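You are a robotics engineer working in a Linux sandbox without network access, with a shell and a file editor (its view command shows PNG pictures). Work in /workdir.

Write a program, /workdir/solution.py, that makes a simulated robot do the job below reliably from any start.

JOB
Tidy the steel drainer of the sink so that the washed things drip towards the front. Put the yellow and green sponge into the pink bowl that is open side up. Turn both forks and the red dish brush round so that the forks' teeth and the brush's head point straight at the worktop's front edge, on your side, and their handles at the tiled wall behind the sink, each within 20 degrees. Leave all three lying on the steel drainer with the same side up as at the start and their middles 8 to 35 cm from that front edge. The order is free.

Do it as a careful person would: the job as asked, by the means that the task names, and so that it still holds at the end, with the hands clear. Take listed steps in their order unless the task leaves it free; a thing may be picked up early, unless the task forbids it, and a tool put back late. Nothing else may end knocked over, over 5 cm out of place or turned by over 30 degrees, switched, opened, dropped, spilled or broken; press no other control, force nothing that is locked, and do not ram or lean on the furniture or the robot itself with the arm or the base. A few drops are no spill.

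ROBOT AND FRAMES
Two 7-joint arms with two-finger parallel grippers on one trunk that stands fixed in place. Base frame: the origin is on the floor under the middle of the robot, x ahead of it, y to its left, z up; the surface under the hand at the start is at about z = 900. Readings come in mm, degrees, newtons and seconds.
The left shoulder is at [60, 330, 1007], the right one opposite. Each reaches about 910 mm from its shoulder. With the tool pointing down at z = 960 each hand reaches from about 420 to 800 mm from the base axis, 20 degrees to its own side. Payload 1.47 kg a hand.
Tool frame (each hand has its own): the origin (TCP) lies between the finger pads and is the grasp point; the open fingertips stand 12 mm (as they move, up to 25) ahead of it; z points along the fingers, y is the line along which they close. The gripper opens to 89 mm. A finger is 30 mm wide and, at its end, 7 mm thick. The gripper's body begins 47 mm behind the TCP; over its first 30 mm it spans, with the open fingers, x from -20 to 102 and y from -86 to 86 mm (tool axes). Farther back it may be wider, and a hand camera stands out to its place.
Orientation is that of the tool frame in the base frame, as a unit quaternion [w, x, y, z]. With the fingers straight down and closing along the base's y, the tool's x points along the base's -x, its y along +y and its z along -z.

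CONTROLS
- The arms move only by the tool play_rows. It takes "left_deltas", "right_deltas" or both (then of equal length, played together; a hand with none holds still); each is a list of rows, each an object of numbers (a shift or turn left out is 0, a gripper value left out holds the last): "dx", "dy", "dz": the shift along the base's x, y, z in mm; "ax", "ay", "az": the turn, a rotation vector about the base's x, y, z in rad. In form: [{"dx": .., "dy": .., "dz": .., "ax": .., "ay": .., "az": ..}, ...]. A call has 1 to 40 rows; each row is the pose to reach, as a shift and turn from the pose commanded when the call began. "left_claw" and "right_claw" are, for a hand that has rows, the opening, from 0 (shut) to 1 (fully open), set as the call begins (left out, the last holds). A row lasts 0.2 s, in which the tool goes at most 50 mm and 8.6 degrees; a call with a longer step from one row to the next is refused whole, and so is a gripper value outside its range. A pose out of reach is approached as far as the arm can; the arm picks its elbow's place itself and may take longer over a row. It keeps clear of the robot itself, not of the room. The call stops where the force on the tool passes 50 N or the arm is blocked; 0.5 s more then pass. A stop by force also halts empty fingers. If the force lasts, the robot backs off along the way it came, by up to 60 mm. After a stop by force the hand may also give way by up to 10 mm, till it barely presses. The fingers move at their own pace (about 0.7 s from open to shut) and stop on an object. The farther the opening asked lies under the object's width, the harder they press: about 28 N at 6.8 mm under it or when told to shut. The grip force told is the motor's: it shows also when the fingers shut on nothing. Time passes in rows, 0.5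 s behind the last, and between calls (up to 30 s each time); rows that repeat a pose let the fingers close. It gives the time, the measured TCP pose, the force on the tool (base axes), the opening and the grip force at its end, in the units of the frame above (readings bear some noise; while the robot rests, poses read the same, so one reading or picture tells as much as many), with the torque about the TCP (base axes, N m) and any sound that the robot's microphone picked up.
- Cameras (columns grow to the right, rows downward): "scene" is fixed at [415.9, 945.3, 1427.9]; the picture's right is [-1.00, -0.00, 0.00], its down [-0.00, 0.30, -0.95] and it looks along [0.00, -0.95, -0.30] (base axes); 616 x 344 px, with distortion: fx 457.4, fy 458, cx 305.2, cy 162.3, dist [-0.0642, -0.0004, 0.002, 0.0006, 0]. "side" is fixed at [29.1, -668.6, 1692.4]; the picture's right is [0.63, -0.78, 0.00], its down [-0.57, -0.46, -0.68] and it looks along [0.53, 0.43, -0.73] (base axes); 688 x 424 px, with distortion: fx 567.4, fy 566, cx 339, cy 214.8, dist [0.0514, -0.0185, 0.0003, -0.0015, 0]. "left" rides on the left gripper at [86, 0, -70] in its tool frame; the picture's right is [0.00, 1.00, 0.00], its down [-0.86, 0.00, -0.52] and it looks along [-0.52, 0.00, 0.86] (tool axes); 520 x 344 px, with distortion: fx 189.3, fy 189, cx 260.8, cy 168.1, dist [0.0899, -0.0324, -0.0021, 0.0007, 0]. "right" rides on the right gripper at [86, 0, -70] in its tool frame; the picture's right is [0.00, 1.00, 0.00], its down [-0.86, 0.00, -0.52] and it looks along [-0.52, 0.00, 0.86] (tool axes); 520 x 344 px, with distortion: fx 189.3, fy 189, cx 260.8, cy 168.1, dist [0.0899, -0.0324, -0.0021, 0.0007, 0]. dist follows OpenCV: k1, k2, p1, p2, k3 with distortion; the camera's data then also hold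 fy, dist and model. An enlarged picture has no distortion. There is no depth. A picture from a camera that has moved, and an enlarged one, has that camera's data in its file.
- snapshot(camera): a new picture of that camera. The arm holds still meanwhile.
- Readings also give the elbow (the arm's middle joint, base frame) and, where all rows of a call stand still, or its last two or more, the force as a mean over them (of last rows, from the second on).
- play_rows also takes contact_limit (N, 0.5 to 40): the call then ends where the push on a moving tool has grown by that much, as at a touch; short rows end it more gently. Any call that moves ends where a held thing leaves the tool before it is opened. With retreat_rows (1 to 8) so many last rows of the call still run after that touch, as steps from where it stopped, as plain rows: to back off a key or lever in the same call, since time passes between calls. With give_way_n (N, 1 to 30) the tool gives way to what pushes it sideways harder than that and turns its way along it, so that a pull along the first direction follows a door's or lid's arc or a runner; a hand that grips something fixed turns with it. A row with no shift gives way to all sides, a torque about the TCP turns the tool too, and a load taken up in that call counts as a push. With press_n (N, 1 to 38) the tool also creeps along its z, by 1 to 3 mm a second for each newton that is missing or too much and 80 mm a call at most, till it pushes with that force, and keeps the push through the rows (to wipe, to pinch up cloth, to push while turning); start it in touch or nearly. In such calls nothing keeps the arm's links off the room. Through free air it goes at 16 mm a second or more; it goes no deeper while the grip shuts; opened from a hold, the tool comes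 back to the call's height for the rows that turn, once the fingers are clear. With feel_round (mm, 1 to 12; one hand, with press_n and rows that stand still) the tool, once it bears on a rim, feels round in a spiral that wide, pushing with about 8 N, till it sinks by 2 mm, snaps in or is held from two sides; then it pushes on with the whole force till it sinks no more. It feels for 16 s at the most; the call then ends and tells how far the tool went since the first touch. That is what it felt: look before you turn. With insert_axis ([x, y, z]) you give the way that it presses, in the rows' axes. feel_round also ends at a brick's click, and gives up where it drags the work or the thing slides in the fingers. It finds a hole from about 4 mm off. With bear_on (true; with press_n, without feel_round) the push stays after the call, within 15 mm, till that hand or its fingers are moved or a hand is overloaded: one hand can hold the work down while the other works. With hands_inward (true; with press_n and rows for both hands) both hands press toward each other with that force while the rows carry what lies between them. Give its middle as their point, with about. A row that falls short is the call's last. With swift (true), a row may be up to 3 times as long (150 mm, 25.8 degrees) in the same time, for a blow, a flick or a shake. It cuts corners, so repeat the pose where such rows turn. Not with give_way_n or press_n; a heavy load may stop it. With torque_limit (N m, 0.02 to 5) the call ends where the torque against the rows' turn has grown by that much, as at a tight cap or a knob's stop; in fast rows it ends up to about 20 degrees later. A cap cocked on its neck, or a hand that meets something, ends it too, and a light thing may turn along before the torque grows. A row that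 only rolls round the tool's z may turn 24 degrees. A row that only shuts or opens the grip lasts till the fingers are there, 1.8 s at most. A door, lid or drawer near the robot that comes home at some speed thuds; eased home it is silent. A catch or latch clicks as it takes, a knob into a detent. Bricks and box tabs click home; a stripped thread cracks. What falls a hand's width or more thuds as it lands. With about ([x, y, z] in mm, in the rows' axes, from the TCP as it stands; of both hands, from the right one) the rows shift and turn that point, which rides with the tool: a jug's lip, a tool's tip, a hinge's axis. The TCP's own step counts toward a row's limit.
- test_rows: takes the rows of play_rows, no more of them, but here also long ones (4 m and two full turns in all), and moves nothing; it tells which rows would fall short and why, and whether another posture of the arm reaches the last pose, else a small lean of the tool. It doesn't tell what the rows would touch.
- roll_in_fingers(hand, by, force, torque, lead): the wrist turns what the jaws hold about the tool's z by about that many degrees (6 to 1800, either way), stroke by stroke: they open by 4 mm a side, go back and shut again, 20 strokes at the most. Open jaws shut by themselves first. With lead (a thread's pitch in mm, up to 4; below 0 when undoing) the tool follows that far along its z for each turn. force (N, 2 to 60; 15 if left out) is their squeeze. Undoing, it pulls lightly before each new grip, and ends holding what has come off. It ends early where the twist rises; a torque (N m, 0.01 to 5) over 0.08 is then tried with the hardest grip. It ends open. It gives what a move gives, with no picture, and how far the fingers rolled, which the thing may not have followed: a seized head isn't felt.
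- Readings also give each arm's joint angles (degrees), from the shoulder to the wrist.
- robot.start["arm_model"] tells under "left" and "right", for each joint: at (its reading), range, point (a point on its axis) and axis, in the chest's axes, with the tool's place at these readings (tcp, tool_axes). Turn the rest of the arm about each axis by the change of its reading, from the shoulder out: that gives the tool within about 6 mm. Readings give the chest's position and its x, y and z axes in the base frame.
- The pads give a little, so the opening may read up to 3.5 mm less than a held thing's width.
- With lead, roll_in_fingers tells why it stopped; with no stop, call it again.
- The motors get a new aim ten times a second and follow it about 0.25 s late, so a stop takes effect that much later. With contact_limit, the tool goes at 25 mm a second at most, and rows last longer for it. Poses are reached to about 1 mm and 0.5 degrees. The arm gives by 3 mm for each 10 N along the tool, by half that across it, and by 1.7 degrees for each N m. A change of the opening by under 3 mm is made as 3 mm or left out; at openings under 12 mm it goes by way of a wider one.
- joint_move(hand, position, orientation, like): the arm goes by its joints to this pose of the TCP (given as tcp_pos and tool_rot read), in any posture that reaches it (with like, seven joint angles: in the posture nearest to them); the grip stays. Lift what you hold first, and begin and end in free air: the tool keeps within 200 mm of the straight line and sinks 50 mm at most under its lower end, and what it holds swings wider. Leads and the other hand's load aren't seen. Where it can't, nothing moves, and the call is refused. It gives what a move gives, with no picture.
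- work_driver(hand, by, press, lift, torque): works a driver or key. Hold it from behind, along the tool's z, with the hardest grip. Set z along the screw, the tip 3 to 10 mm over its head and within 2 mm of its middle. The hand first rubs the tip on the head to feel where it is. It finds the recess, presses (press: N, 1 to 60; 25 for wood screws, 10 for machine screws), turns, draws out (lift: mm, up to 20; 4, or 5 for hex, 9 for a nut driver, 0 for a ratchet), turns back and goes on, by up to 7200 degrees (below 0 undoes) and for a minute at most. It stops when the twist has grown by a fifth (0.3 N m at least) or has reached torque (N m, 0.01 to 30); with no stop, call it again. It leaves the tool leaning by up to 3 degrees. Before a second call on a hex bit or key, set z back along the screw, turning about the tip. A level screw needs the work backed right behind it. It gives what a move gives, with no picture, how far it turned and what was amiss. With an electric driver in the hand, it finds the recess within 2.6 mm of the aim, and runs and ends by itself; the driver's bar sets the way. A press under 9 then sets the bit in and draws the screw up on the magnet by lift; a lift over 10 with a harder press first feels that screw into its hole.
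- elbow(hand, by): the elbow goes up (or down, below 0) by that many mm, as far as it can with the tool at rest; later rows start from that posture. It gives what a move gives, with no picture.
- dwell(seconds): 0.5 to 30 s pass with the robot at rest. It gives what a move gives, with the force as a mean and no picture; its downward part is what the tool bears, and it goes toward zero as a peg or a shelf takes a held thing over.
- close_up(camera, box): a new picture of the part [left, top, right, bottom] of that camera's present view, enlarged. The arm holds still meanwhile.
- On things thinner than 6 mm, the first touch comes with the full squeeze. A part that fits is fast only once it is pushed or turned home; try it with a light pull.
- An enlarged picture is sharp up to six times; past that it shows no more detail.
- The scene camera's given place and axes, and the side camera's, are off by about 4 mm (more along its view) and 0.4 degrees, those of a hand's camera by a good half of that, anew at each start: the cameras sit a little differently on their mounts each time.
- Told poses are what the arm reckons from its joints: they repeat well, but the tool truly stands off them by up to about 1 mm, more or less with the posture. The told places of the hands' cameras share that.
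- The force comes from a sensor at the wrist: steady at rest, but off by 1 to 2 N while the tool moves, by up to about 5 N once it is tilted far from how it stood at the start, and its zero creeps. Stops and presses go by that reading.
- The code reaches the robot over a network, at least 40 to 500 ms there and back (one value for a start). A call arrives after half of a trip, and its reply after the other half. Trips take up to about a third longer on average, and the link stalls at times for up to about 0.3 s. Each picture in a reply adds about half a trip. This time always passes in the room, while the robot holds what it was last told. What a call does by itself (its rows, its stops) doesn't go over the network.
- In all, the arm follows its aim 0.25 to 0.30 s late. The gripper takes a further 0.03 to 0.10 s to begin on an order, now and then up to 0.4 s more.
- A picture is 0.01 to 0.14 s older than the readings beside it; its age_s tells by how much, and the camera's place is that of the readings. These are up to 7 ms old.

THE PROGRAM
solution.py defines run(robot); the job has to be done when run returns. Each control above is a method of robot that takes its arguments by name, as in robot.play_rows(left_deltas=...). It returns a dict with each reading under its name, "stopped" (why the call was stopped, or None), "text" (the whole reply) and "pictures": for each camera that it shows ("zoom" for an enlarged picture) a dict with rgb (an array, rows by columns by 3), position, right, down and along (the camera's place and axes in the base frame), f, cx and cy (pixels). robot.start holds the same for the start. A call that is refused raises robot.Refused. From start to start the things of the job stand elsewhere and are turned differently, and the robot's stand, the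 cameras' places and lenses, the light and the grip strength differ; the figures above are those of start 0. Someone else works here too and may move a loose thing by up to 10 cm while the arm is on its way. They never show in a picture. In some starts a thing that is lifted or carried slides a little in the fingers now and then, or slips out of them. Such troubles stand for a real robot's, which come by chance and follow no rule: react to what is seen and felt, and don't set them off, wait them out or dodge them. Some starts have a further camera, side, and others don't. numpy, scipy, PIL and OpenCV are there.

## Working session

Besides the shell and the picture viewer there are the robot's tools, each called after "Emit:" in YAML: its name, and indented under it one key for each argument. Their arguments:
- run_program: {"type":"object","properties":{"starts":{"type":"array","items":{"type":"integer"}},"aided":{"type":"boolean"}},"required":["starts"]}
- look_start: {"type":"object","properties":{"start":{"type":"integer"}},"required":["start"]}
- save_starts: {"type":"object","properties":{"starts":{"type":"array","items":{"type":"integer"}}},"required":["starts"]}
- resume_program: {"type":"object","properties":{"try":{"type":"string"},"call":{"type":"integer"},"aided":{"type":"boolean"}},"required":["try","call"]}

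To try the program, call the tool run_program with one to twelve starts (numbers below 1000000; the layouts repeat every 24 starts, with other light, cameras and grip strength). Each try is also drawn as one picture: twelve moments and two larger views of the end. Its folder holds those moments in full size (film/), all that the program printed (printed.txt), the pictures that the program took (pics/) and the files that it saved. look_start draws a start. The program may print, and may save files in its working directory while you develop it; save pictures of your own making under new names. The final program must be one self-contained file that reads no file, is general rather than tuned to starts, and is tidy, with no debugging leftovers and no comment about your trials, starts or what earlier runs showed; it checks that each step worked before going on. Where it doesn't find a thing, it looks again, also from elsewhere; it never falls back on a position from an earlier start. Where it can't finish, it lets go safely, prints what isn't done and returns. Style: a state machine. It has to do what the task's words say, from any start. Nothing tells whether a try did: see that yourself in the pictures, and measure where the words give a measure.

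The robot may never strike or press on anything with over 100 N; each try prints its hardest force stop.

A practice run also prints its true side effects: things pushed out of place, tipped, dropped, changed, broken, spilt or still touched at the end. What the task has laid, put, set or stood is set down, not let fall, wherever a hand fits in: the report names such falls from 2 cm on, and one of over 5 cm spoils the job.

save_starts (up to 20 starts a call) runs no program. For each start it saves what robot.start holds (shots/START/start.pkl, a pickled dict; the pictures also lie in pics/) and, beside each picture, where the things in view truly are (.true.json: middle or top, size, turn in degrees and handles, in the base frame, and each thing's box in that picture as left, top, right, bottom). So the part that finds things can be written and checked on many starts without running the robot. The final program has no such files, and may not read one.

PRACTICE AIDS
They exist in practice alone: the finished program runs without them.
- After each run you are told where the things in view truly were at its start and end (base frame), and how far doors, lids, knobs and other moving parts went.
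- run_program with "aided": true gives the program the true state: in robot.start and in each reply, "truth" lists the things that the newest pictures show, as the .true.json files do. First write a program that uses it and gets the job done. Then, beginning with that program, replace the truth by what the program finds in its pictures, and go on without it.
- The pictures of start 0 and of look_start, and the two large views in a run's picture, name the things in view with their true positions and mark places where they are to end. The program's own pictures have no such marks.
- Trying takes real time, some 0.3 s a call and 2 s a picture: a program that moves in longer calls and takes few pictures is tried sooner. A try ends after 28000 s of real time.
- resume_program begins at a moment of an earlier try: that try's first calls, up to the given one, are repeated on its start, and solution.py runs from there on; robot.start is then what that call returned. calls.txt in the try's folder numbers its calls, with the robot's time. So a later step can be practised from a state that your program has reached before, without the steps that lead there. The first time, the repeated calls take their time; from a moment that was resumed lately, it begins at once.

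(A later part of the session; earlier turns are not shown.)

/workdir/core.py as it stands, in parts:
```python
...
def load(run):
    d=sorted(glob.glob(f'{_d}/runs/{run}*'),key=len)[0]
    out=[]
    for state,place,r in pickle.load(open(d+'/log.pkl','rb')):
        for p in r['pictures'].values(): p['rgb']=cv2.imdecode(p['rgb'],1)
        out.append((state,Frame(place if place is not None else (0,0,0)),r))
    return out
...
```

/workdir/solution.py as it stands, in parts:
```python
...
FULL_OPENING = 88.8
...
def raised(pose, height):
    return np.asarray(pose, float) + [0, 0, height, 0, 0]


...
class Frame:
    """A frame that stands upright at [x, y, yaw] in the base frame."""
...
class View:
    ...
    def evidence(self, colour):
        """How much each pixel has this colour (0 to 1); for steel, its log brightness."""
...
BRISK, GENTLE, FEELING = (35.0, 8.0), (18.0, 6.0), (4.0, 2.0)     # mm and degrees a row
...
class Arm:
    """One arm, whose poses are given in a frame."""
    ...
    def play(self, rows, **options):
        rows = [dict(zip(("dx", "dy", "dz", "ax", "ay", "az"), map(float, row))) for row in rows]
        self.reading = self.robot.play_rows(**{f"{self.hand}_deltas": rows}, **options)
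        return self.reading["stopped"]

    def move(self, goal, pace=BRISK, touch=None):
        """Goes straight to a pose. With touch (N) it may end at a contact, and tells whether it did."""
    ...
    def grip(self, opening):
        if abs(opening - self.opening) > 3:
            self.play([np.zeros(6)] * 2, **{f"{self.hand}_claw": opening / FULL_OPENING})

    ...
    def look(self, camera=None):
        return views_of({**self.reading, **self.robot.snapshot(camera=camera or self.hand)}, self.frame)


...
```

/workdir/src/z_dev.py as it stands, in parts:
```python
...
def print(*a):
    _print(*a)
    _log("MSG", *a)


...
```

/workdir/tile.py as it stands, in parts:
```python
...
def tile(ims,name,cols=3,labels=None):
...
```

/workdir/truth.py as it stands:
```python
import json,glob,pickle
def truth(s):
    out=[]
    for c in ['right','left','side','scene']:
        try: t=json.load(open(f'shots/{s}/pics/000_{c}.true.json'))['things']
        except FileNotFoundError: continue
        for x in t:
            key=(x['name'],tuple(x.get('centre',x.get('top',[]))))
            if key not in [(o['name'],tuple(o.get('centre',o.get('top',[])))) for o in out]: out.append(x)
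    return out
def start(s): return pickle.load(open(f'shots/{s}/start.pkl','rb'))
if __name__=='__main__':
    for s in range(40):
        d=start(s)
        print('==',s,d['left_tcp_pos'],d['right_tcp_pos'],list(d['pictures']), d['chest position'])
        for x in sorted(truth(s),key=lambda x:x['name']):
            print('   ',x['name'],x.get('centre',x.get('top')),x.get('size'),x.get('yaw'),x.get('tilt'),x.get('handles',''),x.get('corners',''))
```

```bash
cd /workdir && cat src/f_job.py src/z_dev.py; cat build.sh core.py brief.sh
```

```text
# ------------------------------------------------------------------ the job

SURVEY_POSES = [(120, 30, TRAVEL_Z, 0, 14), (150, -140, TRAVEL_Z, 0, 20), (200, 0, TRAVEL_Z, 0, 45),
                (215, 190, TRAVEL_Z, -20, 15)]
FURTHER_POSES = [[(280, 40, TRAVEL_Z, 0, 15), (215, -60, TRAVEL_Z, 0, 10), (70, 110, TRAVEL_Z, 0, 8)],
                 [(200, 40, TRAVEL_Z, 70, 25), (200, -60, TRAVEL_Z, -70, 25), (260, -100, TRAVEL_Z, 0, 40)]]
CLEAR_Z = 1030.0                                 # fingertips pass over all but the bottle
SURE_FORK_SCORE = 0.7
MOST_ROUNDS, MOST_HITCHES = 24, 12


class State(Enum):
    PREPARE = auto()
    SURVEY = auto()
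    CHOOSE = auto()
    APPROACH = auto()
    GRASP = auto()
    CARRY = auto()
    SET_DOWN = auto()
    RECOVER = auto()
    FINISH = auto()


@dataclass
class Scene:
    """What the last survey showed."""
    things: list
    sponge_home: bool = False

    @classmethod
    def seen_in(cls, views):
        bowl = find_coloured(views, BOWL, [0])
        sponge_home = bool(bowl) and sponge_in_bowl(views, bowl)
        sponge = None if sponge_home else find_sponge(views)
        brush = find_coloured(views, BRUSH, range(0, 360, 10))
        forks = sorted(find_forks(views, [brush] if brush else [])[:2], key=lambda fork: -fork.place[1])
        return cls([thing for thing in (sponge, *forks, brush, bowl, find_bottle(views)) if thing], sponge_home)

    def named(self, name):
        return [thing for thing in self.things if thing.name == name]

    def missing(self):
        wanted = {"sponge": 0 if self.sponge_home else 1, "bowl": 1, "fork": 2, "brush": 1}
        return [name for name, count in wanted.items() for _ in range(count - len(self.named(name)))]

    def doubtful(self):
        return bool(self.missing() or not self.named("bottle")
                    or any(fork.score < SURE_FORK_SCORE for fork in self.named("fork")))

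    def untidy(self):
        """The things that still have to be moved, in the order to try them."""
        def lies_right(thing):
            return within(thing.place, GOAL_AREA) and abs(wrap(thing.place[2] - FRONT_YAW)) < GOAL_YAW_SLACK
        return [thing for thing in self.things
                if thing.name == "sponge" or (thing.name in LANES and not lies_right(thing))]

    def update(self, old, new):
        self.things = [new if thing is old else thing for thing in self.things]


class Job:
    """The state machine: each state's method does one step, checks it and names the next state."""

    def __init__(self, robot):
        self.robot = robot
        self.arm = self.plan = None
        self.scene = Scene([])
        self.rounds = self.hitches = 0
        self.steps = {State.PREPARE: self.prepare, State.SURVEY: self.survey, State.CHOOSE: self.choose,
                      State.APPROACH: self.approach, State.GRASP: self.grasp, State.CARRY: self.carry,
                      State.SET_DOWN: self.set_down, State.RECOVER: self.recover}

    def run(self):
        state = State.PREPARE
        while state is not State.FINISH:
            try:
                state = self.steps[state]()
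            except (Hitch, self.robot.Refused) as hitch:
                print(f"{state.name}: {hitch}")
                self.hitches += 1
                state = State.RECOVER if self.arm and self.hitches <= MOST_HITCHES else State.FINISH
        self.finish()

    def room(self, without=None):
        return Room(self.arm.shoulder, [thing for thing in self.scene.things if thing is not without])

    def go_near(self, pose):
        """Takes the empty hand to a pose, or as near to it as there is room; tells whether it could."""
        room, body = self.room(), hand_spheres(self.arm.opening)
        begin, goal = room.pulled_in(at_least(self.arm.pose, CLEAR_Z), body), room.pulled_in(pose, body)
        way = room.route(begin, goal, body, CLEAR_Z)
        if way:
            self.arm.follow([begin, *way, goal])
            self.arm.straighten()
        return bool(way)

    def prepare(self):
        """Finds the sink, takes the nearer arm for the job and parks the other."""
        arms = [Arm(self.robot, hand) for hand in SHOULDERS]
        views = views_of(self.robot.start, Frame())
        sink = find_sink(views)
        for arm in arms:
            if not sink:
                arm.move(np.r_[arm.pose[:3], 0, 30])
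                views += arm.look() + arm.look("scene")
                sink = find_sink(views)
        if not sink:
            raise Hitch("the sink is not to be seen")
        frame = Frame(sink.place)
        middle = frame.outward([*PLATE_MIDDLE, PLATE_Z])
        self.arm, idle = sorted(arms, key=lambda arm: np.linalg.norm(arm.shoulder - middle))
        self.arm.frame = frame
        idle.move(np.r_[PARKING_X, idle.shoulder[1], PARKING_Z, 0.6 * idle.pose[3], 0])
        return State.SURVEY

    def survey(self):
        """Looks over the drainer, from more places as long as something is in doubt."""
        views = []
        for poses in [SURVEY_POSES, *FURTHER_POSES]:
            for pose in poses:
                if self.go_near(pose):
                    self.arm.grip(FULL_OPENING)
                views += self.arm.look()
            if poses is SURVEY_POSES:
                self.settle_frame(views)
            self.scene = Scene.seen_in(views)
            if not self.scene.doubtful():
                break
        return State.CHOOSE

    def settle_frame(self, views):
        """Fits the sink frame anew to close views of it."""
        sink = refit(views, Thing(SINK, np.zeros(3), 0.0))
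        if sink:
            old = self.arm.frame
            self.arm.frame = Frame([*old.outward([*sink.place[:2], 0])[:2], old.place[2] + sink.place[2]])
            for view in views:
                view.set_frame(self.arm.frame)

    def choose(self):
        self.rounds += 1
        if self.rounds > MOST_ROUNDS:
            return State.FINISH
        for thing in self.scene.untidy():
            if thing.name != "sponge" or self.scene.named("bowl"):
                self.plan = plan_for(self.room(without=thing), thing)
                if self.plan:
                    return State.APPROACH
        return State.FINISH

    def approach(self):
        """Hovers over the thing and makes sure, from close by, that it still lies there."""
        thing = self.plan.thing
        self.arm.grip(self.plan.opening)
        if not self.go_near(raised(self.plan.grasp, HOVER)):
            raise Hitch(f"no free way over the {thing.name}")
        seen = refit(self.arm.look(), thing)
        if not seen or np.linalg.norm(seen.place[:2] - thing.place[:2]) > 12:
            print(f"The {thing.name} is not where it was: looking again.")
            return State.SURVEY
        self.scene.update(thing, seen)
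        self.plan = plan_for(self.room(without=seen), seen) or self.plan
        return State.GRASP

    def grasp(self):
        arm, plan, handling = self.arm, self.plan, HANDLING[self.plan.thing.name]
        arm.grip(plan.opening)
        way = self.room(without=plan.thing).route(arm.pose, plan.grasp, hand_spheres(plan.opening),
                                                  plan.grasp[2] + STRADDLE)
        if not way:
            raise Hitch(f"no free way to the {plan.thing.name}")
        arm.follow(way, GENTLE)
        arm.move(raised(plan.grasp, -6 if handling.tip_z <= PLATE_Z else 0), FEELING, touch=3)
        if arm.pose[2] > plan.grasp[2] + 7:
            raise Hitch(f"the fingers met something on their way to the {plan.thing.name}")
        arm.grip(handling.squeeze)
        if not arm.holds(handling):
            raise Hitch(f"the fingers did not get the {plan.thing.name}")
        return State.CARRY

    def carry(self):
        """Brings the thing over its place; the bowl is looked at again from there."""
        plan = self.plan
        self.arm.follow(plan.way, GENTLE)
        if not self.arm.holds(HANDLING[plan.thing.name]):
            raise Hitch(f"the {plan.thing.name} has slipped out")
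        if plan.thing.name != "sponge":
            return State.SET_DOWN
        bowl, views = self.scene.named("bowl")[0], self.arm.look()
        seen = find_coloured(views, BOWL, [0])
        if not seen:
            raise Hitch("the bowl is not to be seen")
        if np.linalg.norm(seen.place[:2] - bowl.place[:2]) < 8:
            return State.SET_DOWN
        self.scene.update(bowl, seen)
        self.plan = with_delivery(self.room(without=plan.thing), plan, self.arm.pose) or plan
        if self.plan is plan:
            raise Hitch("no free way to the bowl")
        return State.CARRY

    def set_down(self):
        """Lowers the thing until it bears, lets it go and backs out; the next survey checks it."""
        arm, plan = self.arm, self.plan
        above = at_least(arm.pose, plan.drop[2] + STRADDLE)
        arm.move(raised(plan.drop, -30 if plan.thing.name == "sponge" else -6), FEELING, touch=3)
        arm.grip(HANDLING[plan.thing.name].release)
        self.plan = None
        arm.move(above, GENTLE)
        return State.SURVEY

    def recover(self):
        self.let_go()
        return State.SURVEY

    def let_go(self):
        """Sets down what the hand still holds, if it can where that lay, and lifts the hand off it."""
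        arm, plan = self.arm, self.plan
        if plan and arm.holds(HANDLING[plan.thing.name]):
            with suppress(Hitch):
                room = self.room(without=plan.thing)
                arm.follow(room.route(arm.pose, plan.grasp, plan.body(), plan.grasp[2] + LIFT) or [], GENTLE)
            arm.move(np.r_[arm.pose[:2], plan.grasp[2] - 6, arm.pose[3:]], FEELING, touch=3)
        if plan:
            arm.grip(plan.opening)
        self.plan = None
        with suppress(Hitch):
            arm.follow([at_least(arm.pose, BOWL_ENTRY_Z + 15)], GENTLE)

    def finish(self):
        if self.arm:
            try:
                self.let_go()
                if self.arm.pose[2] < TRAVEL_Z - 10:
                    self.go_near(SURVEY_POSES[0])
            except (Hitch, self.robot.Refused) as hitch:
                print(f"The hand could not be taken clear: {hitch}")
        left = ([f"{name} not found" for name in self.scene.missing()]
                + [f"{thing.name} not in its place" for thing in self.scene.untidy()])
        print("Not done: " + ", ".join(left) + "." if left else "The drainer is tidy.")


def run(robot):
    Job(robot).run()


# ================================================================== development only
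import pickle as _pickle, time as _time
np.set_printoptions(precision=1, suppress=True, linewidth=200)

_file = open("log.txt", "w")
_print = print


def _log(*a):
    _print(*a, file=_file, flush=True)


def print(*a):
    _print(*a)
    _log("MSG", *a)


class _Spy:
    def __init__(self, robot):
        self._robot, self.start, self.Refused = robot, robot.start, robot.Refused
        self.last = robot.start
        self.log, self.state, self.truth, self.job, self.calls = [], "START", robot.start.get("truth"), None, 0

    def __getattr__(self, name):
        def call(**args):
            reply = getattr(self._robot, name)(**args)
            self.calls += 1
            if reply.get("pictures"):
                self.truth = reply.get("truth")
                kept = {k: v for k, v in {**self.last, **reply}.items() if k != "pictures"}
                kept["pictures"] = {c: {**p, "rgb": cv2.imencode(".png", np.ascontiguousarray(p["rgb"]))[1]} for c, p in reply["pictures"].items()}
                self.log.append((self.state, self.job.arm.frame.place if self.job.arm else None, kept))
            if name in ("play_rows", "elbow"):
                self.last = reply
                hand = args.get("hand") or ("left" if "left_deltas" in args else "right")
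                arm = Arm(self._robot, hand)
                arm.reading = reply
                if self.job.arm and self.job.arm.hand == hand:
                    arm.frame = self.job.arm.frame
                _log(f"   {self.calls:3d} t{reply['time_s']:.0f} {hand[0]} {arm.pose} o{reply[hand + '_opening']} g{reply[hand + '_finger_force']} F{reply[hand + '_wrist_force']}"
                      f" {'ELBOW' if name == 'elbow' else ''} q {np.round(reply[hand + '_joint angles']).astype(int)} ez {reply[hand + '_elbow'][2]:.0f}", ("STOP " + reply["stopped"].replace("the force on the tool changed by as much as was asked", "touch").split("; the commanded")[0]) if reply["stopped"] else "",
                      [l for l in reply["text"].split("\n") if "sound" in l.lower()] or "")
            return reply
        return call


def _true(spy):
    out = []
    frame = spy.job.arm.frame
    for x in spy.truth or []:
        if x["name"] in ("fork", "dish brush", "sponge", "mixing bowl", "dish soap bottle"):
            p = frame.inward(x["centre"])
            yaw = wrap(x.get("yaw", np.nan) + (90 if x["name"] == "fork" else 0) - frame.place[2])
            out.append("%s(%.0f,%.0f,%.0f|%.0f|%s)" % (x["name"].split()[-1], *p, yaw, x.get("tilt")))
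    return " ".join(sorted(out))


def run(robot):
    spy = _Spy(robot)
    job = spy.job = Job(spy)

    def traced(state, step):
        def go():
            spy.state = state.name
            t0 = _time.process_time()
            result = step()
            if state is State.SURVEY:
                _log("SCENE", job.arm.frame.place, "home" if job.scene.sponge_home else "", " ".join("%s(%.0f,%.0f|%.0f)%.2f" % (t.name, *t.place, t.score) for t in job.scene.things), "cpu %.1f" % (_time.process_time() - t0))
            if state in (State.CHOOSE, State.APPROACH) and job.plan:
                p = job.plan
                _log(state.name, p.thing.name, p.thing.place, "%.2f" % p.thing.score, "grasp", p.grasp, p.opening, "drop", p.drop, "z", round(p.way[-1][2]))
            if state in (State.SURVEY, State.APPROACH) and spy.truth:
                _log("TRUE ", _true(spy))
            return result
        return go
    job.steps = {state: traced(state, step) for state, step in job.steps.items()}
    try:
        job.run()
    finally:
        _pickle.dump(spy.log, open("log.pkl", "wb"))
#!/bin/bash
cd /workdir
if [ "$1" = final ]; then cat src/[a-f]_*.py > solution.py; else cat src/[a-f]_*.py src/z_dev.py > solution.py; fi
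python3 -m py_compile solution.py && wc -l solution.py
import glob,os
_d=os.path.dirname(os.path.abspath(__file__))
SRC=''.join(open(f).read() for f in sorted(glob.glob(_d+'/src/[a-f]_*.py')))
exec(compile(SRC,'core_src','exec'))
from truth import truth,start
def trueframe(T):
    t=[x for x in T if x['name']=='steel drainer'][0];a=t['yaw']+90
    return np.r_[np.array(t['top'][:2])-215*heading(a),a]
def truethings(T,F):
    out=[]
    for x in T:
        n=x['name']
        if 'centre' not in x: continue
        p=F.inward(x['centre'])
        if n=='fork': out.append(Thing(FORK,np.r_[p[:2],wrap(x['yaw']+90-F.place[2])],1))
        if n=='dish brush': out.append(Thing(BRUSH,np.r_[p[:2],wrap(x['yaw']-F.place[2])],1))
        if n=='mixing bowl': out.append(Thing(BOWL,np.r_[p[:2],0],1))
        if n=='dish soap bottle': out.append(Thing(BOTTLE,np.r_[p[:2],0],1))
        if n=='sponge':
            if 'corners' in x:
                c=np.array(x['corners'])[:,:2];e=[c[1]-c[0],c[2]-c[1]];a=bearing(max(e,key=np.linalg.norm))
            else: a=x['yaw']+(0 if x['size'][0]>x['size'][1] else 90)
            out.append(Thing(SPONGE,np.r_[p[:2],(a-F.place[2])%180],1))
    return out
np.set_printoptions(precision=1,suppress=True,linewidth=200)
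import pickle
from tile import tile
def load(run):
    d=sorted(glob.glob(f'{_d}/runs/{run}*'),key=len)[0]
    out=[]
    for state,place,r in pickle.load(open(d+'/log.pkl','rb')):
        for p in r['pictures'].values(): p['rgb']=cv2.imdecode(p['rgb'],1)
        out.append((state,Frame(place if place is not None else (0,0,0)),r))
    return out
def surveys(L):
    """groups of consecutive SURVEY pictures"""
    out=[];prev=None;pt=None
    for state,F,r in L:
        if state=='SURVEY':
            if prev!='SURVEY' or r['time_s']-pt>12: out.append([])
            out[-1].append((F,r));pt=r['time_s']
        prev=state
    return out
def raw(v): return (v.rgb*(1-0.5*v.hidden[...,None])*255).astype(np.uint8)
def topimg(v,z=905,ur=(-30,450),vr=(-250,250),res=1.0):
    V_,U_=np.meshgrid(np.arange(vr[1],vr[0],-res),np.arange(ur[1],ur[0],-res))
    return cv2.remap(raw(v),*v.project(np.stack([U_,V_,np.full_like(U_,z)],-1)),cv2.INTER_LINEAR)
#!/bin/bash
# brief.sh run : scenes and plans only
grep -hE "^(SCENE|CHOOSE|APPROACH|MSG)" /workdir/runs/$1/log.txt | cut -c1-${2:-200}
```

```bash
cd /workdir && ls runs/009_start8 runs/009_start8/film | head -40; sed -n 1,70p runs/009_start8/log.txt | cut -c1-260
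```

```text
runs/009_start8:
calls.txt
film
film.png
log.pkl
log.txt
pics
printed.txt
solution.py

runs/009_start8/film:
00_0s.png
01_19s.png
02_40s.png
03_58s.png
04_74s.png
05_96s.png
06_115s.png
07_137s.png
08_163s.png
09_194s.png
10_229s.png
11_264s.png
     1 t5 l [ 330.3  330.6 1230.6 -108.     0. ] o88.7 g0.0 F[0.2, -0.1, 0.0]  q [  -6  -30    4  100    2  110 -110] ez 1287  
     2 t8 r [  62.   -48.4 1137.8  -86.2    7.1] o88.7 g0.0 F[-0.4, 0.5, 0.3]  q [-34 -31  29 114   7  92  77] ez 1282  
     3 t11 r [ 119.9   30.4 1140.     0.1   13.9] o88.7 g0.0 F[-0.3, 0.2, 0.4]  q [-12 -26  20 116   7  75   6] ez 1292  
     4 t12 r [ 119.8   30.3 1140.2    0.    14. ] o88.7 g0.1 F[-0.2, 0.4, 0.1] ELBOW q [-12 -26  20 116   7  75   6] ez 1291  
     6 t14 r [ 149.8 -139.9 1139.8    0.3   19.9] o88.7 g0.2 F[-0.3, 0.4, 0.1]  q [-16 -24   2 118   6  66 -16] ez 1297  
     8 t16 r [ 199.7   -0.3 1140.7   -0.3   45.2] o88.7 g0.1 F[0.1, -0.2, -0.2]  q [-14 -32  20 137  11  29   0] ez 1282  
     9 t17 r [ 200.7   -0.3 1140.4   -0.2   45.3] o88.7 g0.0 F[-0.2, 0.0, -0.4] ELBOW q [  1 -30   7 137  -5  28  12] ez 1287  
    11 t19 r [ 214.4  190.1 1140.7  -20.3   15. ] o88.7 g0.1 F[-0.4, 0.7, 0.2]  q [  2   9  34  82 -18  82  56] ez 1290  
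SCENE [ 335.3 -271.1    0. ]  sponge(66,85|153)0.98 fork(246,89|-78)0.84 fork(215,-74|1)0.72 brush(192,-156|-0)0.90 bowl(441,36|0)0.95 bottle(305,-262|0)0.78 cpu 2.2
TRUE  bowl(446,35,941|104|0) brush(195,-157,922|-0|0) fork(216,-77,906|-0|0) fork(247,89,907|-78|1) sponge(68,85,918|nan|None)
CHOOSE sponge [ 66.2  85.1 153.2] 0.98 grasp [ 66.2  85.1 930.8 -26.8   0. ] 88.8 drop [451.3  36.3 960.    0.   20. ] z 1038
    13 t24 r [  66.2   84.9 1030.   -26.5   -0.1] o88.7 g0.1 F[-0.2, 0.1, 0.1]  q [ -3 -23  22 127   9  74  41] ez 1296  
    14 t25 r [  66.3   84.9 1030.1  -26.5   -0.1] o88.7 g0.1 F[0.1, 0.0, 0.0] ELBOW q [ -4 -23  22 127   9  74  41] ez 1296  
APPROACH sponge [ 65.3  85.7 153.1] 0.94 grasp [ 65.3  85.7 930.8 -26.9   0. ] 88.8 drop [451.3  36.3 960.    0.   20. ] z 1038
TRUE  bottle(305,-267,1000|-90|0) bowl(446,35,941|104|0) brush(195,-157,922|-0|0) fork(216,-77,906|-0|0) fork(247,89,907|-78|1) sponge(68,85,918|nan|None)
    16 t27 r [ 65.2  85.8 970.8 -27.1  -0. ] o88.7 g0.0 F[-0.1, 0.1, 0.1]  q [ -3 -21  24 135   9  64  42] ez 1298  
    17 t30 r [ 65.3  85.8 930.3 -27.   -0.1] o88.7 g0.1 F[0.0, 0.0, -0.1]  q [ -3 -18  24 140   9  57  42] ez 1300  
    18 t32 r [ 65.8  85.9 933.2 -26.8   0.3] o44.5 g8.5 F[-0.1, 0.0, 2.8]  q [ -3 -19  24 140  10  57  42] ez 1300  
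    19 t34 r [  65.1   84.6 1035.5  -26.8   -0.3] o43.9 g8.0 F[0.0, 0.0, -0.1]  q [ -3 -23  22 126   8  76  42] ez 1296  
    20 t37 r [ 258.2   61.3 1036.   -13.5    9.9] o43.9 g8.0 F[-0.3, 0.2, -0.3]  q [ -5   7  21 101  -8  65  32] ez 1292  
    21 t40 r [ 451.6   36.5 1038.5   -0.1   20. ] o43.9 g8.2 F[-0.2, 0.3, -0.5]  q [ -1  42  18  54 -17  67  15] ez 1193  
    23 t42 r [461.7  33.5 977.4  -0.1  20. ] o43.9 g7.5 F[-0.3, 0.4, -0.2]  q [ -2  44  17  60 -18  58  16] ez 1185  
    25 t44 r [461.9  34.5 950.7  -0.1  20.4] o43.9 g8.3 F[-0.8, 0.2, 2.1]  q [ -2  44  17  65 -18  53  16] ez 1184 STOP stopped in row 9 (right hand): touch 
    26 t46 r [461.7  34.5 949.8  -0.   19.9] o70.0 g0.0 F[0.1, 0.3, -0.2]  q [ -2  44  17  64 -18  54  16] ez 1182  
    27 t47 r [461.   33.4 999.9  -0.1  19.8] o70.0 g0.1 F[-0.1, 0.2, -0.4]  q [ -1  44  17  57 -17  62  15] ez 1185  
    28 t49 r [ 461.3   33.1 1029.6   -0.1   19.9] o70.0 g0.0 F[0.0, 0.3, -0.5]  q [  0  45  17  50 -16  67  14] ez 1180  
    29 t52 r [ 119.4   29.8 1139.7    0.1   14.3] o70.0 g0.0 F[-0.1, 0.5, 0.3]  q [ -9 -26  18 116   6  74   7] ez 1292  
    30 t53 r [ 120.2   29.8 1140.1    0.1   14.1] o70.0 g0.1 F[0.3, 0.3, -0.2] ELBOW q [ -9 -26  18 116   6  75   7] ez 1293  
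    31 t55 r [ 120.4   29.8 1141.1    0.1   14.1] o88.7 g0.1 F[-0.1, 0.3, -0.2]  q [ -9 -26  18 116   6  75   7] ez 1293  
    33 t58 r [ 149.7 -138.7 1140.5    0.2   19.8] o88.7 g0.0 F[0.1, 0.4, -0.3]  q [-14 -24   1 118   5  66 -14] ez 1297  
    35 t61 r [ 199.9   -1.4 1139.1   -0.2   44.9] o88.7 g0.0 F[0.2, 0.4, -0.7]  q [-10 -31  16 137   7  28   3] ez 1284  
    36 t62 r [ 199.9   -1.5 1139.1   -0.3   44.9] o88.7 g0.0 F[0.2, 0.4, -0.7] ELBOW q [-10 -31  16 137   7  28   3] ez 1284  
    38 t64 r [ 215.2  189.5 1140.8  -20.1   15.4] o88.7 g0.0 F[0.0, 0.5, -0.1]  q [-14  11  52  82 -22  83  59] ez 1288  
    40 t69 r [ 279.5   41.  1139.4    0.3   14.8] o88.7 g0.1 F[0.1, 0.2, -0.4]  q [-34   9  51  85 -12  74  17] ez 1291  
    42 t71 r [ 215.5  -60.2 1139.3    0.3    9.9] o88.7 g0.1 F[0.1, 0.2, -0.1]  q [-45  -6  41  96   5  78  -4] ez 1303  
    44 t73 r [  69.7  110.  1140.    -0.4    8. ] o88.7 g0.0 F[0.5, -0.1, -0.5]  q [-34 -36  42 112  22  88   4] ez 1268  
    45 t74 r [  69.8  110.2 1140.    -0.3    8. ] o88.7 g0.1 F[0.2, 0.3, -0.2] ELBOW q [ -2 -25  22 112   6  83  19] ez 1293  
    47 t81 r [ 200.2   40.  1140.7   70.3   24.8] o88.7 g0.0 F[0.1, -0.8, -0.3]  q [  6  -6  -5 101  23  78 -73] ez 1304  
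    49 t85 r [ 200.1  -60.1 1139.9  -70.1   25.2] o88.7 g0.1 F[0.3, 1.0, -0.2]  q [-18  -5  28  98 -23  82  82] ez 1303  
    51 t88 r [ 260.1 -100.6 1140.5   -0.2   39.9] o88.7 g0.1 F[0.3, 0.4, -0.3]  q [ -4 -16  -1 122   5  34  -9] ez 1303  
SCENE [ 336.5 -272.6    0.3]  sponge(228,27|-14)0.57 fork(245,90|-79)0.75 fork(213,-75|-1)0.77 brush(190,-154|-1)0.89 bowl(441,34|0)0.99 bottle(301,-261|0)0.80 cpu 10.3
TRUE  bottle(302,-267,1000|-90|0) bowl(445,35,941|104|0) brush(193,-156,922|-0|0) fork(214,-76,906|-0|0) fork(246,89,907|-78|1) sponge(229,25,922|nan|None)
CHOOSE sponge [228.   27.2 -14.2] 0.57 grasp [228.   27.2 930.8 -14.2   0. ] 88.8 drop [451.1  33.9 960.    0.   20. ] z 1038
    53 t96 r [ 227.7   27.2 1030.8  -14.2    0.1] o88.7 g0.1 F[0.2, 0.3, -0.1]  q [-1  6 11 99 -1 74 24] ez 1293  
APPROACH sponge [226.   23.3 -14. ] 0.83 grasp [214.4  26.2 930.8 -14.    0. ] 88.8 drop [439.1  33.9 960.    0.   20. ] z 1038
TRUE  bottle(302,-267,1000|-90|0) bowl(445,35,941|104|0) brush(193,-156,922|-0|0) fork(214,-76,906|-0|0) fork(246,89,907|-78|1) sponge(229,25,922|nan|None)
    55 t98 r [214.6  26.5 970.4 -14.1   0.2] o88.7 g0.0 F[0.2, 0.1, 0.0]  q [ -1   5  11 110  -1  64  25] ez 1294  
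    56 t100 r [214.4  26.  931.3 -14.1  -0.2] o88.7 g0.0 F[0.4, 0.3, -0.4]  q [ -1   8  11 114  -2  59  25] ez 1290  
    57 t102 r [215.   26.6 932.2 -14.1  -0.1] o43.9 g8.9 F[-0.2, 0.1, 2.9]  q [ -1   8  11 114  -2  59  25] ez 1291  
    58 t104 r [ 213.6   26.  1036.2  -14.1   -0.1] o43.9 g7.9 F[0.2, 0.3, -0.4]  q [ -1   4  11 101  -1  75  24] ez 1296  
    59 t107 r [ 439.3   34.5 1038.8    0.3   19.9] o43.9 g8.0 F[-0.1, 0.5, -0.2]  q [  2  37  10  60 -10  64  12] ez 1210  
    61 t112 r [439.1  33.4 983.9  -0.1  19.9] o43.9 g7.7 F[0.2, -0.6, -0.2]  q [  0  37  12  70 -12  55  14] ez 1210  
    62 t115 r [439.6  34.8 944.7   0.2  19.9] o43.9 g8.2 F[0.6, 0.2, 1.5]  q [  0  38  11  74 -13  49  14] ez 1206 STOP stopped in row 13 (right hand): touch 
    63 t116 r [439.5  35.  944.1   0.2  20. ] o70.0 g0.1 F[0.0, 0.2, -0.1]  q [  0  38  11  74 -13  49  14] ez 1206  
    64 t118 r [ 439.1   34.1 1038.     0.1   19.9] o70.0 g0.1 F[0.2, 0.2, -0.3]  q [  2  37  12  60 -11  64  12] ez 1209  
    65 t121 r [ 120.    29.3 1140.7    0.2   14.3] o70.0 g0.1 F[0.0, 0.0, 0.3]  q [ -1 -25  11 116   3  74   9] ez 1294  
    66 t122 r [ 120.2   29.2 1140.2    0.2   14.1] o88.7 g0.0 F[-0.1, 0.0, -0.2]  q [ -1 -25  11 116   3  74   9] ez 1295  
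    68 t124 r [ 149.5 -139.5 1140.3   -0.2   19.7] o88.7 g0.0 F[-0.2, 0.5, -0.3]  q [ -6 -23  -5 118   2  66 -12] ez 1297  
    70 t126 r [ 199.5    0.8 1140.5   -0.2   45.4] o88.7 g0.1 F[0.0, 0.3, -0.3]  q [ -4 -30  11 137   1  28   7] ez 1286  
    72 t129 r [ 215.5  188.7 1140.   -19.6   15.1] o88.7 g0.1 F[0.1, 0.1, -0.1]  q [ -5   9  42  83 -18  81  56] ez 1290  
SCENE [ 335.6 -270.8    0.1] home fork(245,89|-78)0.85 fork(215,-75|1)0.74 brush(191,-155|-0)0.91 bowl(442,36|0)0.98 bottle(305,-263|0)0.78 cpu 2.0
TRUE  bowl(445,34,941|104|0) brush(194,-157,922|-0|0) fork(215,-77,906|-0|0) fork(246,89,907|-78|1) sponge(458,35,938|nan|None)
CHOOSE fork [245.4  88.9 -77.9] 0.85 grasp [245.4  88.9 926.7 102.1   0. ] 31 drop [200.  105.  926.7   0.    0. ] z 949
    74 t133 r [ 216.   187.7 1140.   -19.4   14.7] o30.9 g0.0 F[0.2, 0.2, 0.1]  q [ -5  10  42  83 -18  82  56] ez 1289  
    75 t137 r [ 244.9   88.9 1029.3  102.1    0. ] o30.9 g0.1 F[0.3, -0.3, -0.1]  q [-25  18  48  91 -13  78 -77] ez 1276  
    76 t138 r [ 245.4   88.4 1027.3  102.    -0.1] o30.9 g0.1 F[0.0, 0.2, -0.4]  q [-25  17  48  92 -13  77 -77] ez 1277  
    77 t139 r [ 245.5   88.2 1027.5  102.    -0.1] o30.9 g0.0 F[0.2, 0.1, 0.1] ELBOW q [-10  14  30  92  -7  76 -81] ez 1281  
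APPROACH fork [244.5  88.  -79.6] 0.58 grasp [244.5  88.  926.7 100.4   0. ] 31 drop [200.  105.  926.7   0.    0. ] z 949
TRUE  bottle(304,-268,1000|-90|0) bowl(445,34,941|104|0) brush(194,-157,922|-0|0) fork(215,-77,906|-0|0) fork(246,89,907|-78|1) sponge(458,35,938|nan|None)
    79 t141 r [245.1  88.4 965.8 100.5   0.4] o30.9 g0.0 F[0.2, 0.1, 0.2]  q [-10  15  29 100  -8  67 -80] ez 1277  
```

View /workdir/runs/009_start8/film.png

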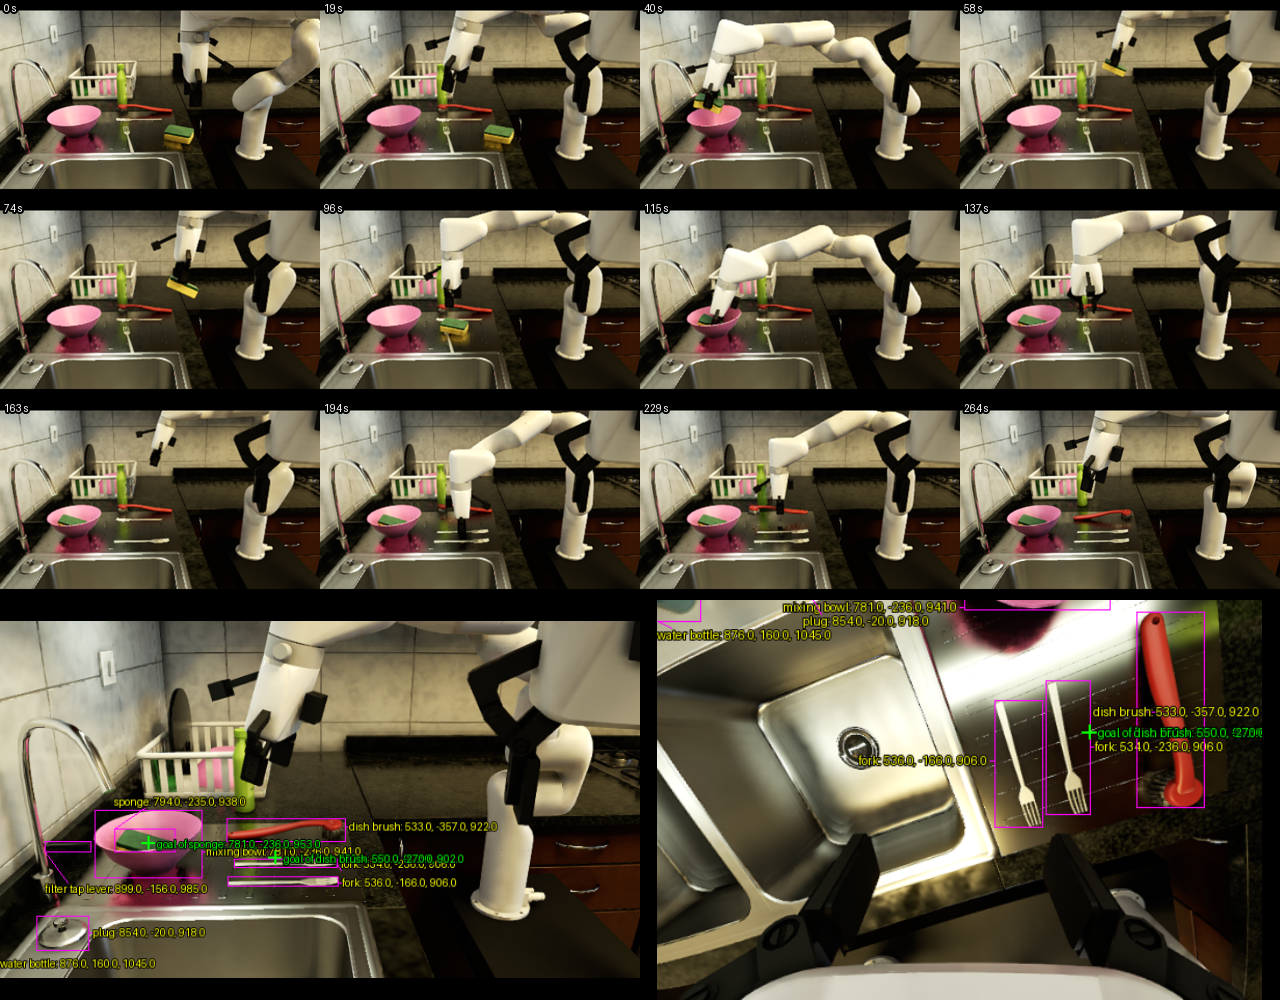

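```bash
cd /workdir && cat runs/009_start8/printed.txt; sed -n 20,36p runs/009_start8/calls.txt | cut -c1-250; cat tile.py; python3 - <<'E'
from core import *
L=load('009_start8')
for i,(s,F,r) in enumerate(L[:12]): print(i,s,r['time_s'],list(r['pictures']))
E
```

```text
The drainer is tidy.
20 36.9 s play_rows
21 39.9 s play_rows
22 40.0 s snapshot
23 41.7 s play_rows
24 41.8 s snapshot
25 44.5 s play_rows
26 46.0 s play_rows
27 47.3 s play_rows
28 49.0 s play_rows
29 52.0 s play_rows
30 53.0 s elbow
31 55.1 s play_rows
32 55.3 s snapshot
33 57.9 s play_rows
34 58.0 s snapshot
35 60.6 s play_rows
36 61.6 s elbow
import cv2,numpy as np,pickle,sys
def tile(ims,name,cols=3,labels=None):
    H=max(i.shape[0] for i in ims);W=max(i.shape[1] for i in ims)
    rows=(len(ims)+cols-1)//cols
    o=np.zeros((rows*H,cols*W,3),np.uint8)
    for k,i in enumerate(ims):
        if i.ndim==2: i=np.repeat(i[...,None],3,2)
        i=np.ascontiguousarray(i[...,::-1]).copy()
        cv2.putText(i,str(k if labels is None else labels[k]),(5,20),0,0.6,(0,255,255),2)
        o[k//cols*H:k//cols*H+i.shape[0],k%cols*W:k%cols*W+i.shape[1]]=i
    cv2.imwrite(name,o)
0 SURVEY 11.8 ['right']
1 SURVEY 13.8 ['right']
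2 SURVEY 17.0 ['right']
3 SURVEY 19.2 ['right']
4 APPROACH 24.9 ['right']
5 CARRY 39.9 ['right']
6 CARRY 41.7 ['right']
7 SURVEY 55.1 ['right']
8 SURVEY 57.9 ['right']
9 SURVEY 61.6 ['right']
10 SURVEY 63.8 ['right']
11 SURVEY 68.8 ['right']
```

```bash
cd /workdir && python3 - <<'E'
from core import *
L=load('009_start8')
ims=[];lab=[]
for i in (5,6,7,9,11,13):
    s,F,r=L[i]
    ims.append(r['pictures']['right']['rgb']);lab.append(f"{s} {r['time_s']} o{r['right_opening']}")
tile(ims,'view/s8.png',3,lab)
a=[cv2.imread(f'runs/009_start8/film/{n}') for n in ('02_40s.png','03_58s.png','04_74s.png')]
print(a[0].shape)
h,w=a[0].shape[:2]
cr=[cv2.resize(a[0][int(h*.3):int(h*.75),int(w*.1):int(w*.4)],None,fx=2.5,fy=2.5),cv2.resize(a[1][int(h*.05):int(h*.5),int(w*.35):int(w*.65)],None,fx=2.5,fy=2.5),cv2.resize(a[2][int(h*.15):int(h*.6),int(w*.45):int(w*.75)],None,fx=2.5,fy=2.5)]
tile([c[...,::-1] for c in cr],'view/s8b.png',3)
E
```

```text
(400, 640, 3)
```

View /workdir/view/s8.png

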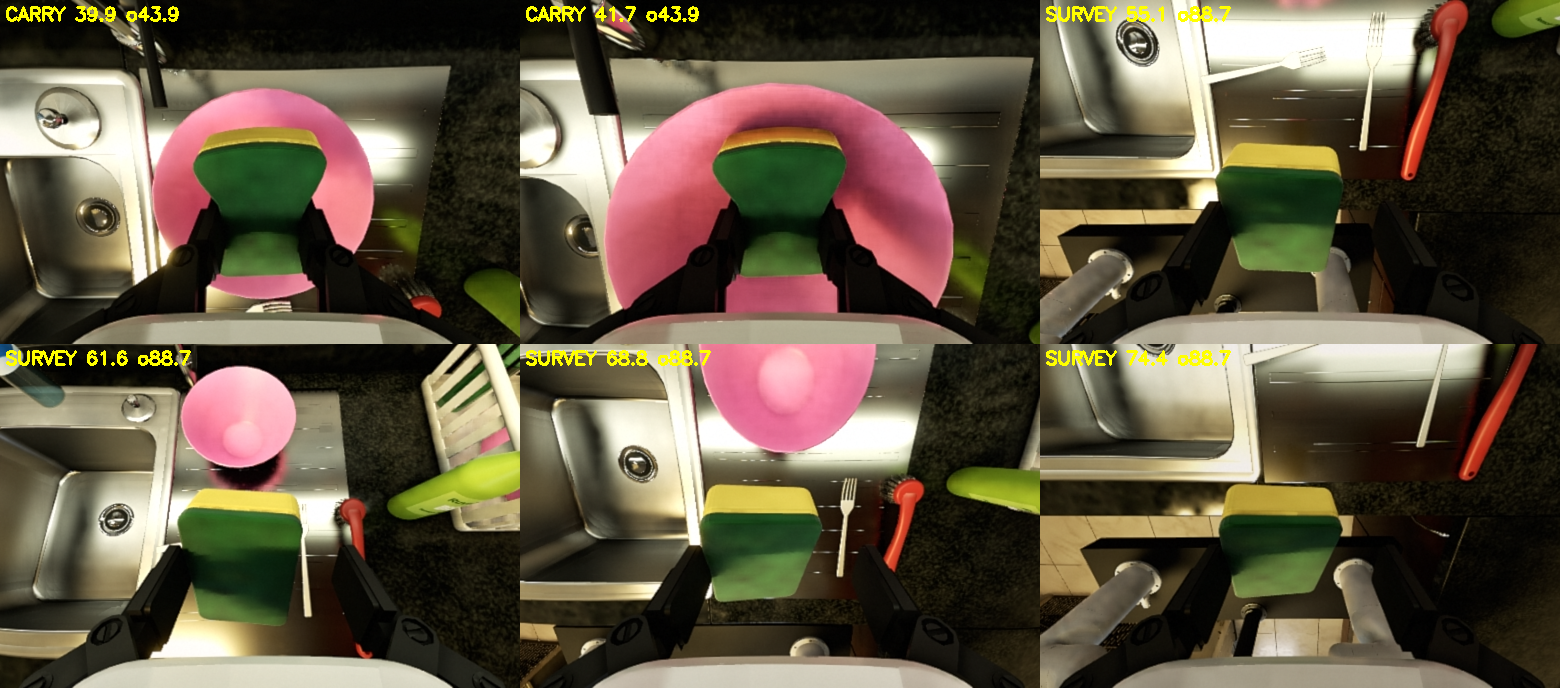

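View /workdir/view/s8b.png

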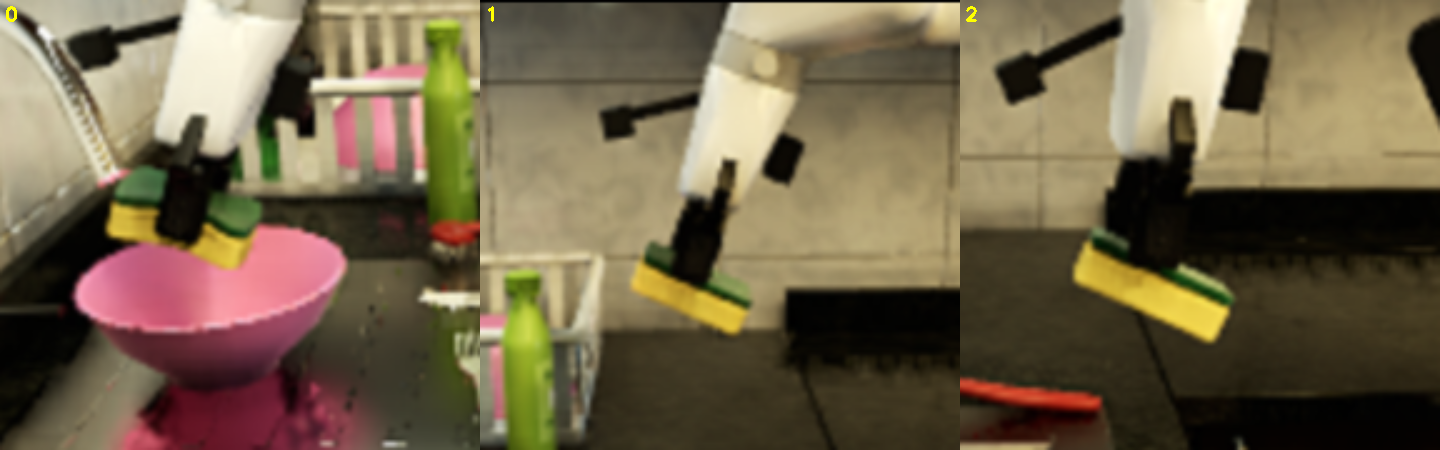

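```bash
cd /workdir && cat > exp_tail.py <<'E'

def run(robot):
    np.set_printoptions(precision=1, suppress=True, linewidth=200)
    arm = Arm(robot, "right")
    arm.frame = Frame([335.3, -271.1, 0])
    def snap(tag):
        v = arm.look()[0]
        m = np.nan_to_num(v.evidence("green") + v.evidence("yellow")) > 0.5
        ys, xs = np.nonzero(m[:, 150:370])
        print(tag, arm.pose, arm.opening, arm.reading["right_wrist_force"], "area", len(xs), "mid", round(xs.mean() + 150), round(ys.mean()))
    low = arm.pose
    snap("opened")
    arm.move(raised(low, 15), GENTLE); snap("up15")
    arm.move(raised(low, 30), GENTLE); snap("up30")
    robot.close_up(camera="right", box=[150, 130, 300, 290])
    arm.move(raised(low, 2), GENTLE); snap("down")
    arm.grip(55); snap("regrip55")
    arm.grip(FULL_OPENING); snap("full")
    arm.move(raised(low, 30), GENTLE); snap("up30")
    arm.move(raised(low, 12), GENTLE)
    arm.play([[0, 0, 25, 0, 0, 0], [0, 0, 0, 0, 0, 0]] * 4, swift=True); snap("shaken")
    arm.move(raised(low, 30), GENTLE); snap("up30")
E
cat src/[a-e]_*.py exp_tail.py > solution.py && python3 -m py_compile solution.py
```

```text
(no output)
```

Emit:
resume_program:
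  try: "009_start8"
  call: 26

```text
start 8: the program ran to its end; ended at 61 s after 19 calls; force stops 0; side effects: none; picture: runs/010_start8/film.png
truly, at the start (base frame, mm): sponge middle [403.0, -186.0, 918.0]; mixing bowl middle [781.0, -236.0, 941.0], turned 104.0 degrees; fork middle [582.0, -182.0, 907.0], turned -168.0 degrees; steel drainer top [550.0, -270.0, 902.0], turned -90.0 degrees; fork middle [551.0, -348.0, 906.0], turned -90.0 degrees; dish brush middle [530.0, -428.0, 922.0], turned 0.0 degrees; dish soap bottle middle [640.0, -538.0, 1000.0], turned -90.0 degrees
truly, at the end (base frame, mm): sponge middle [799.0, -236.0, 940.0]; mixing bowl middle [781.0, -236.0, 941.0], turned 104.0 degrees; fork middle [582.0, -182.0, 907.0], turned -168.0 degrees; steel drainer top [550.0, -270.0, 902.0], turned -90.0 degrees; fork middle [551.0, -348.0, 906.0], turned -90.0 degrees; dish brush middle [530.0, -428.0, 922.0], turned 0.0 degrees; filter tap lever middle [899.0, -156.0, 985.0], turned to -0.0 degrees (shut 0.0, open 60.0); plug middle [854.0, -20.0, 918.0], turned -90.0 degrees; dish soap bottle middle [640.0, -538.0, 1000.0], turned -90.0 degrees; water bottle middle [876.0, 160.0, 1045.0], turned -90.0 degrees; drinking glass middle [865.0, -661.0, 958.0], turned -90.0 degrees
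truly, parts that move: filter tap lever turns from 0 (shut) to 60 (open) degrees: -0 at the start, -0 to -0 on the way, -0 at the end
opened [461.3  34.8 949.8   0.   19.9] 70.0 [0.1, 0.3, -0.2] area 7849 mid 261 197
up15 [461.2  35.  964.5  -0.   19.8] 70.0 [-0.1, 0.3, 0.0] area 8400 mid 261 196
up30 [461.5  34.4 979.5   0.   19.8] 70.0 [0.2, 0.3, -0.5] area 8388 mid 260 199
down [461.1  34.8 952.6  -0.1  19.9] 70.0 [0.3, 0.1, -0.1] area 7839 mid 261 197
regrip55 [461.   34.3 952.9   0.   19.9] 55.8 [0.3, 0.6, 0.8] area 6507 mid 261 191
full [461.4  34.  953.2   0.   19.9] 88.7 [0.3, 0.3, -0.1] area 9231 mid 260 199
up30 [461.2  35.5 979.    0.   19.9] 88.7 [0.1, 0.4, -0.1] area 8740 mid 262 200
shaken [461.5  34.3 963.2   0.   19.9] 88.7 [0.2, 0.5, -0.3] area 9250 mid 261 199
up30 [461.4  35.1 978.9  -0.1  19.8] 88.7 [0.1, 0.2, -0.6] area 8701 mid 261 200
```

```bash
cd /workdir && ls runs/010_start8/pics | grep png; python3 - <<'E'
import cv2,glob
from tile import tile
fs=sorted(glob.glob('runs/010_start8/pics/*.png'))
ims=[cv2.resize(cv2.imread(f),(390,258))[...,::-1] for f in fs]
tile(ims,'view/s8.png',4,[f.split('/')[-1][:-4] for f in fs])
E
```

```text
035_right.png
037_right.png
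039_right.png
040_zoom.png
042_right.png
045_right.png
047_right.png
049_right.png
053_right.png
055_right.png
```

View /workdir/view/s8.png

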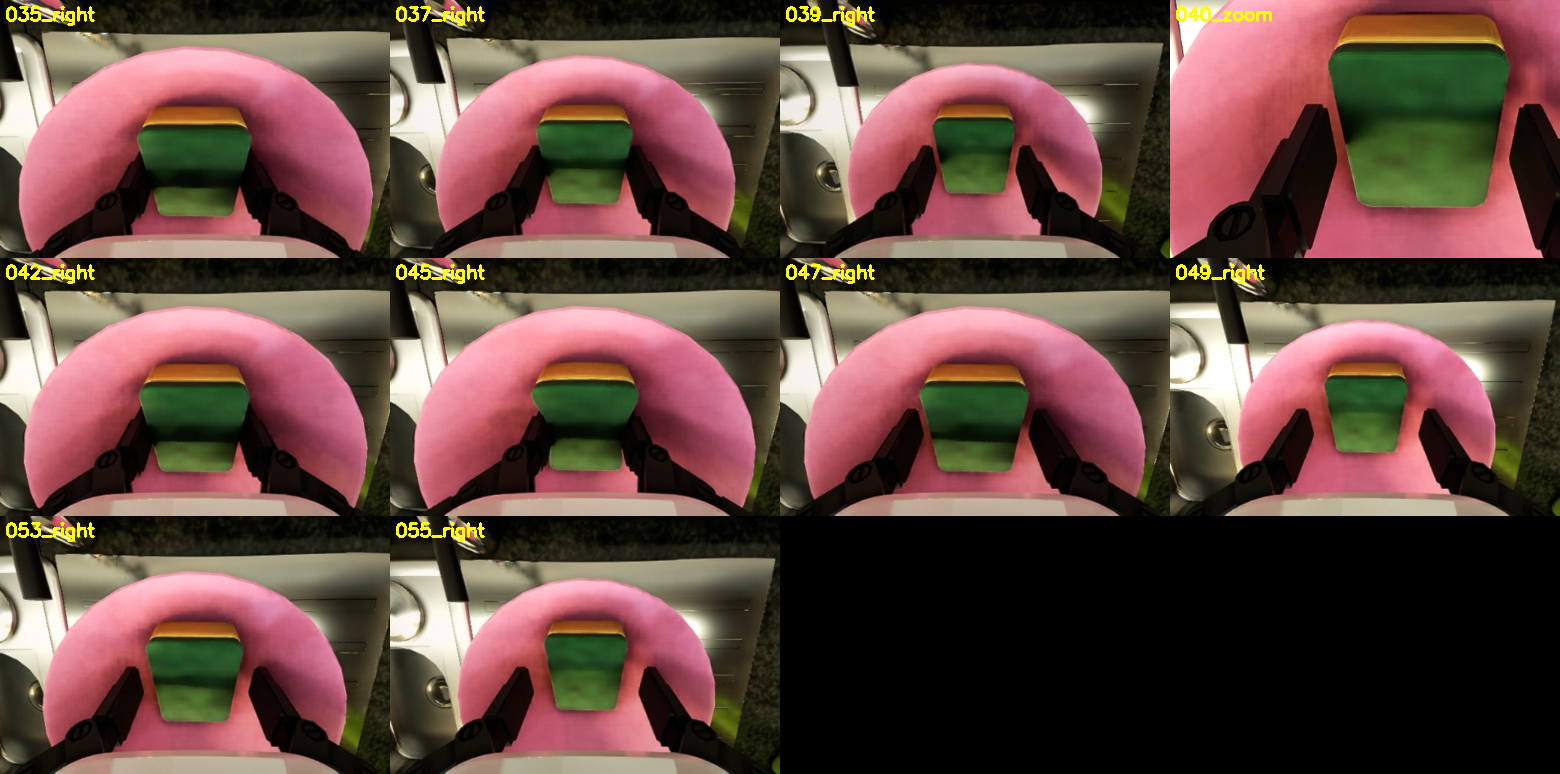

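```bash
cd /workdir && cat > exp_tail.py <<'E'

def run(robot):
    np.set_printoptions(precision=1, suppress=True, linewidth=200)
    arm = Arm(robot, "right")
    arm.frame = Frame([335.3, -271.1, 0])
    print(arm.pose)
    arm.look()
    robot.close_up(camera="right", box=[150, 130, 300, 290])
E
cat src/[a-e]_*.py exp_tail.py > solution.py && python3 -m py_compile solution.py
```

```text
(no output)
```

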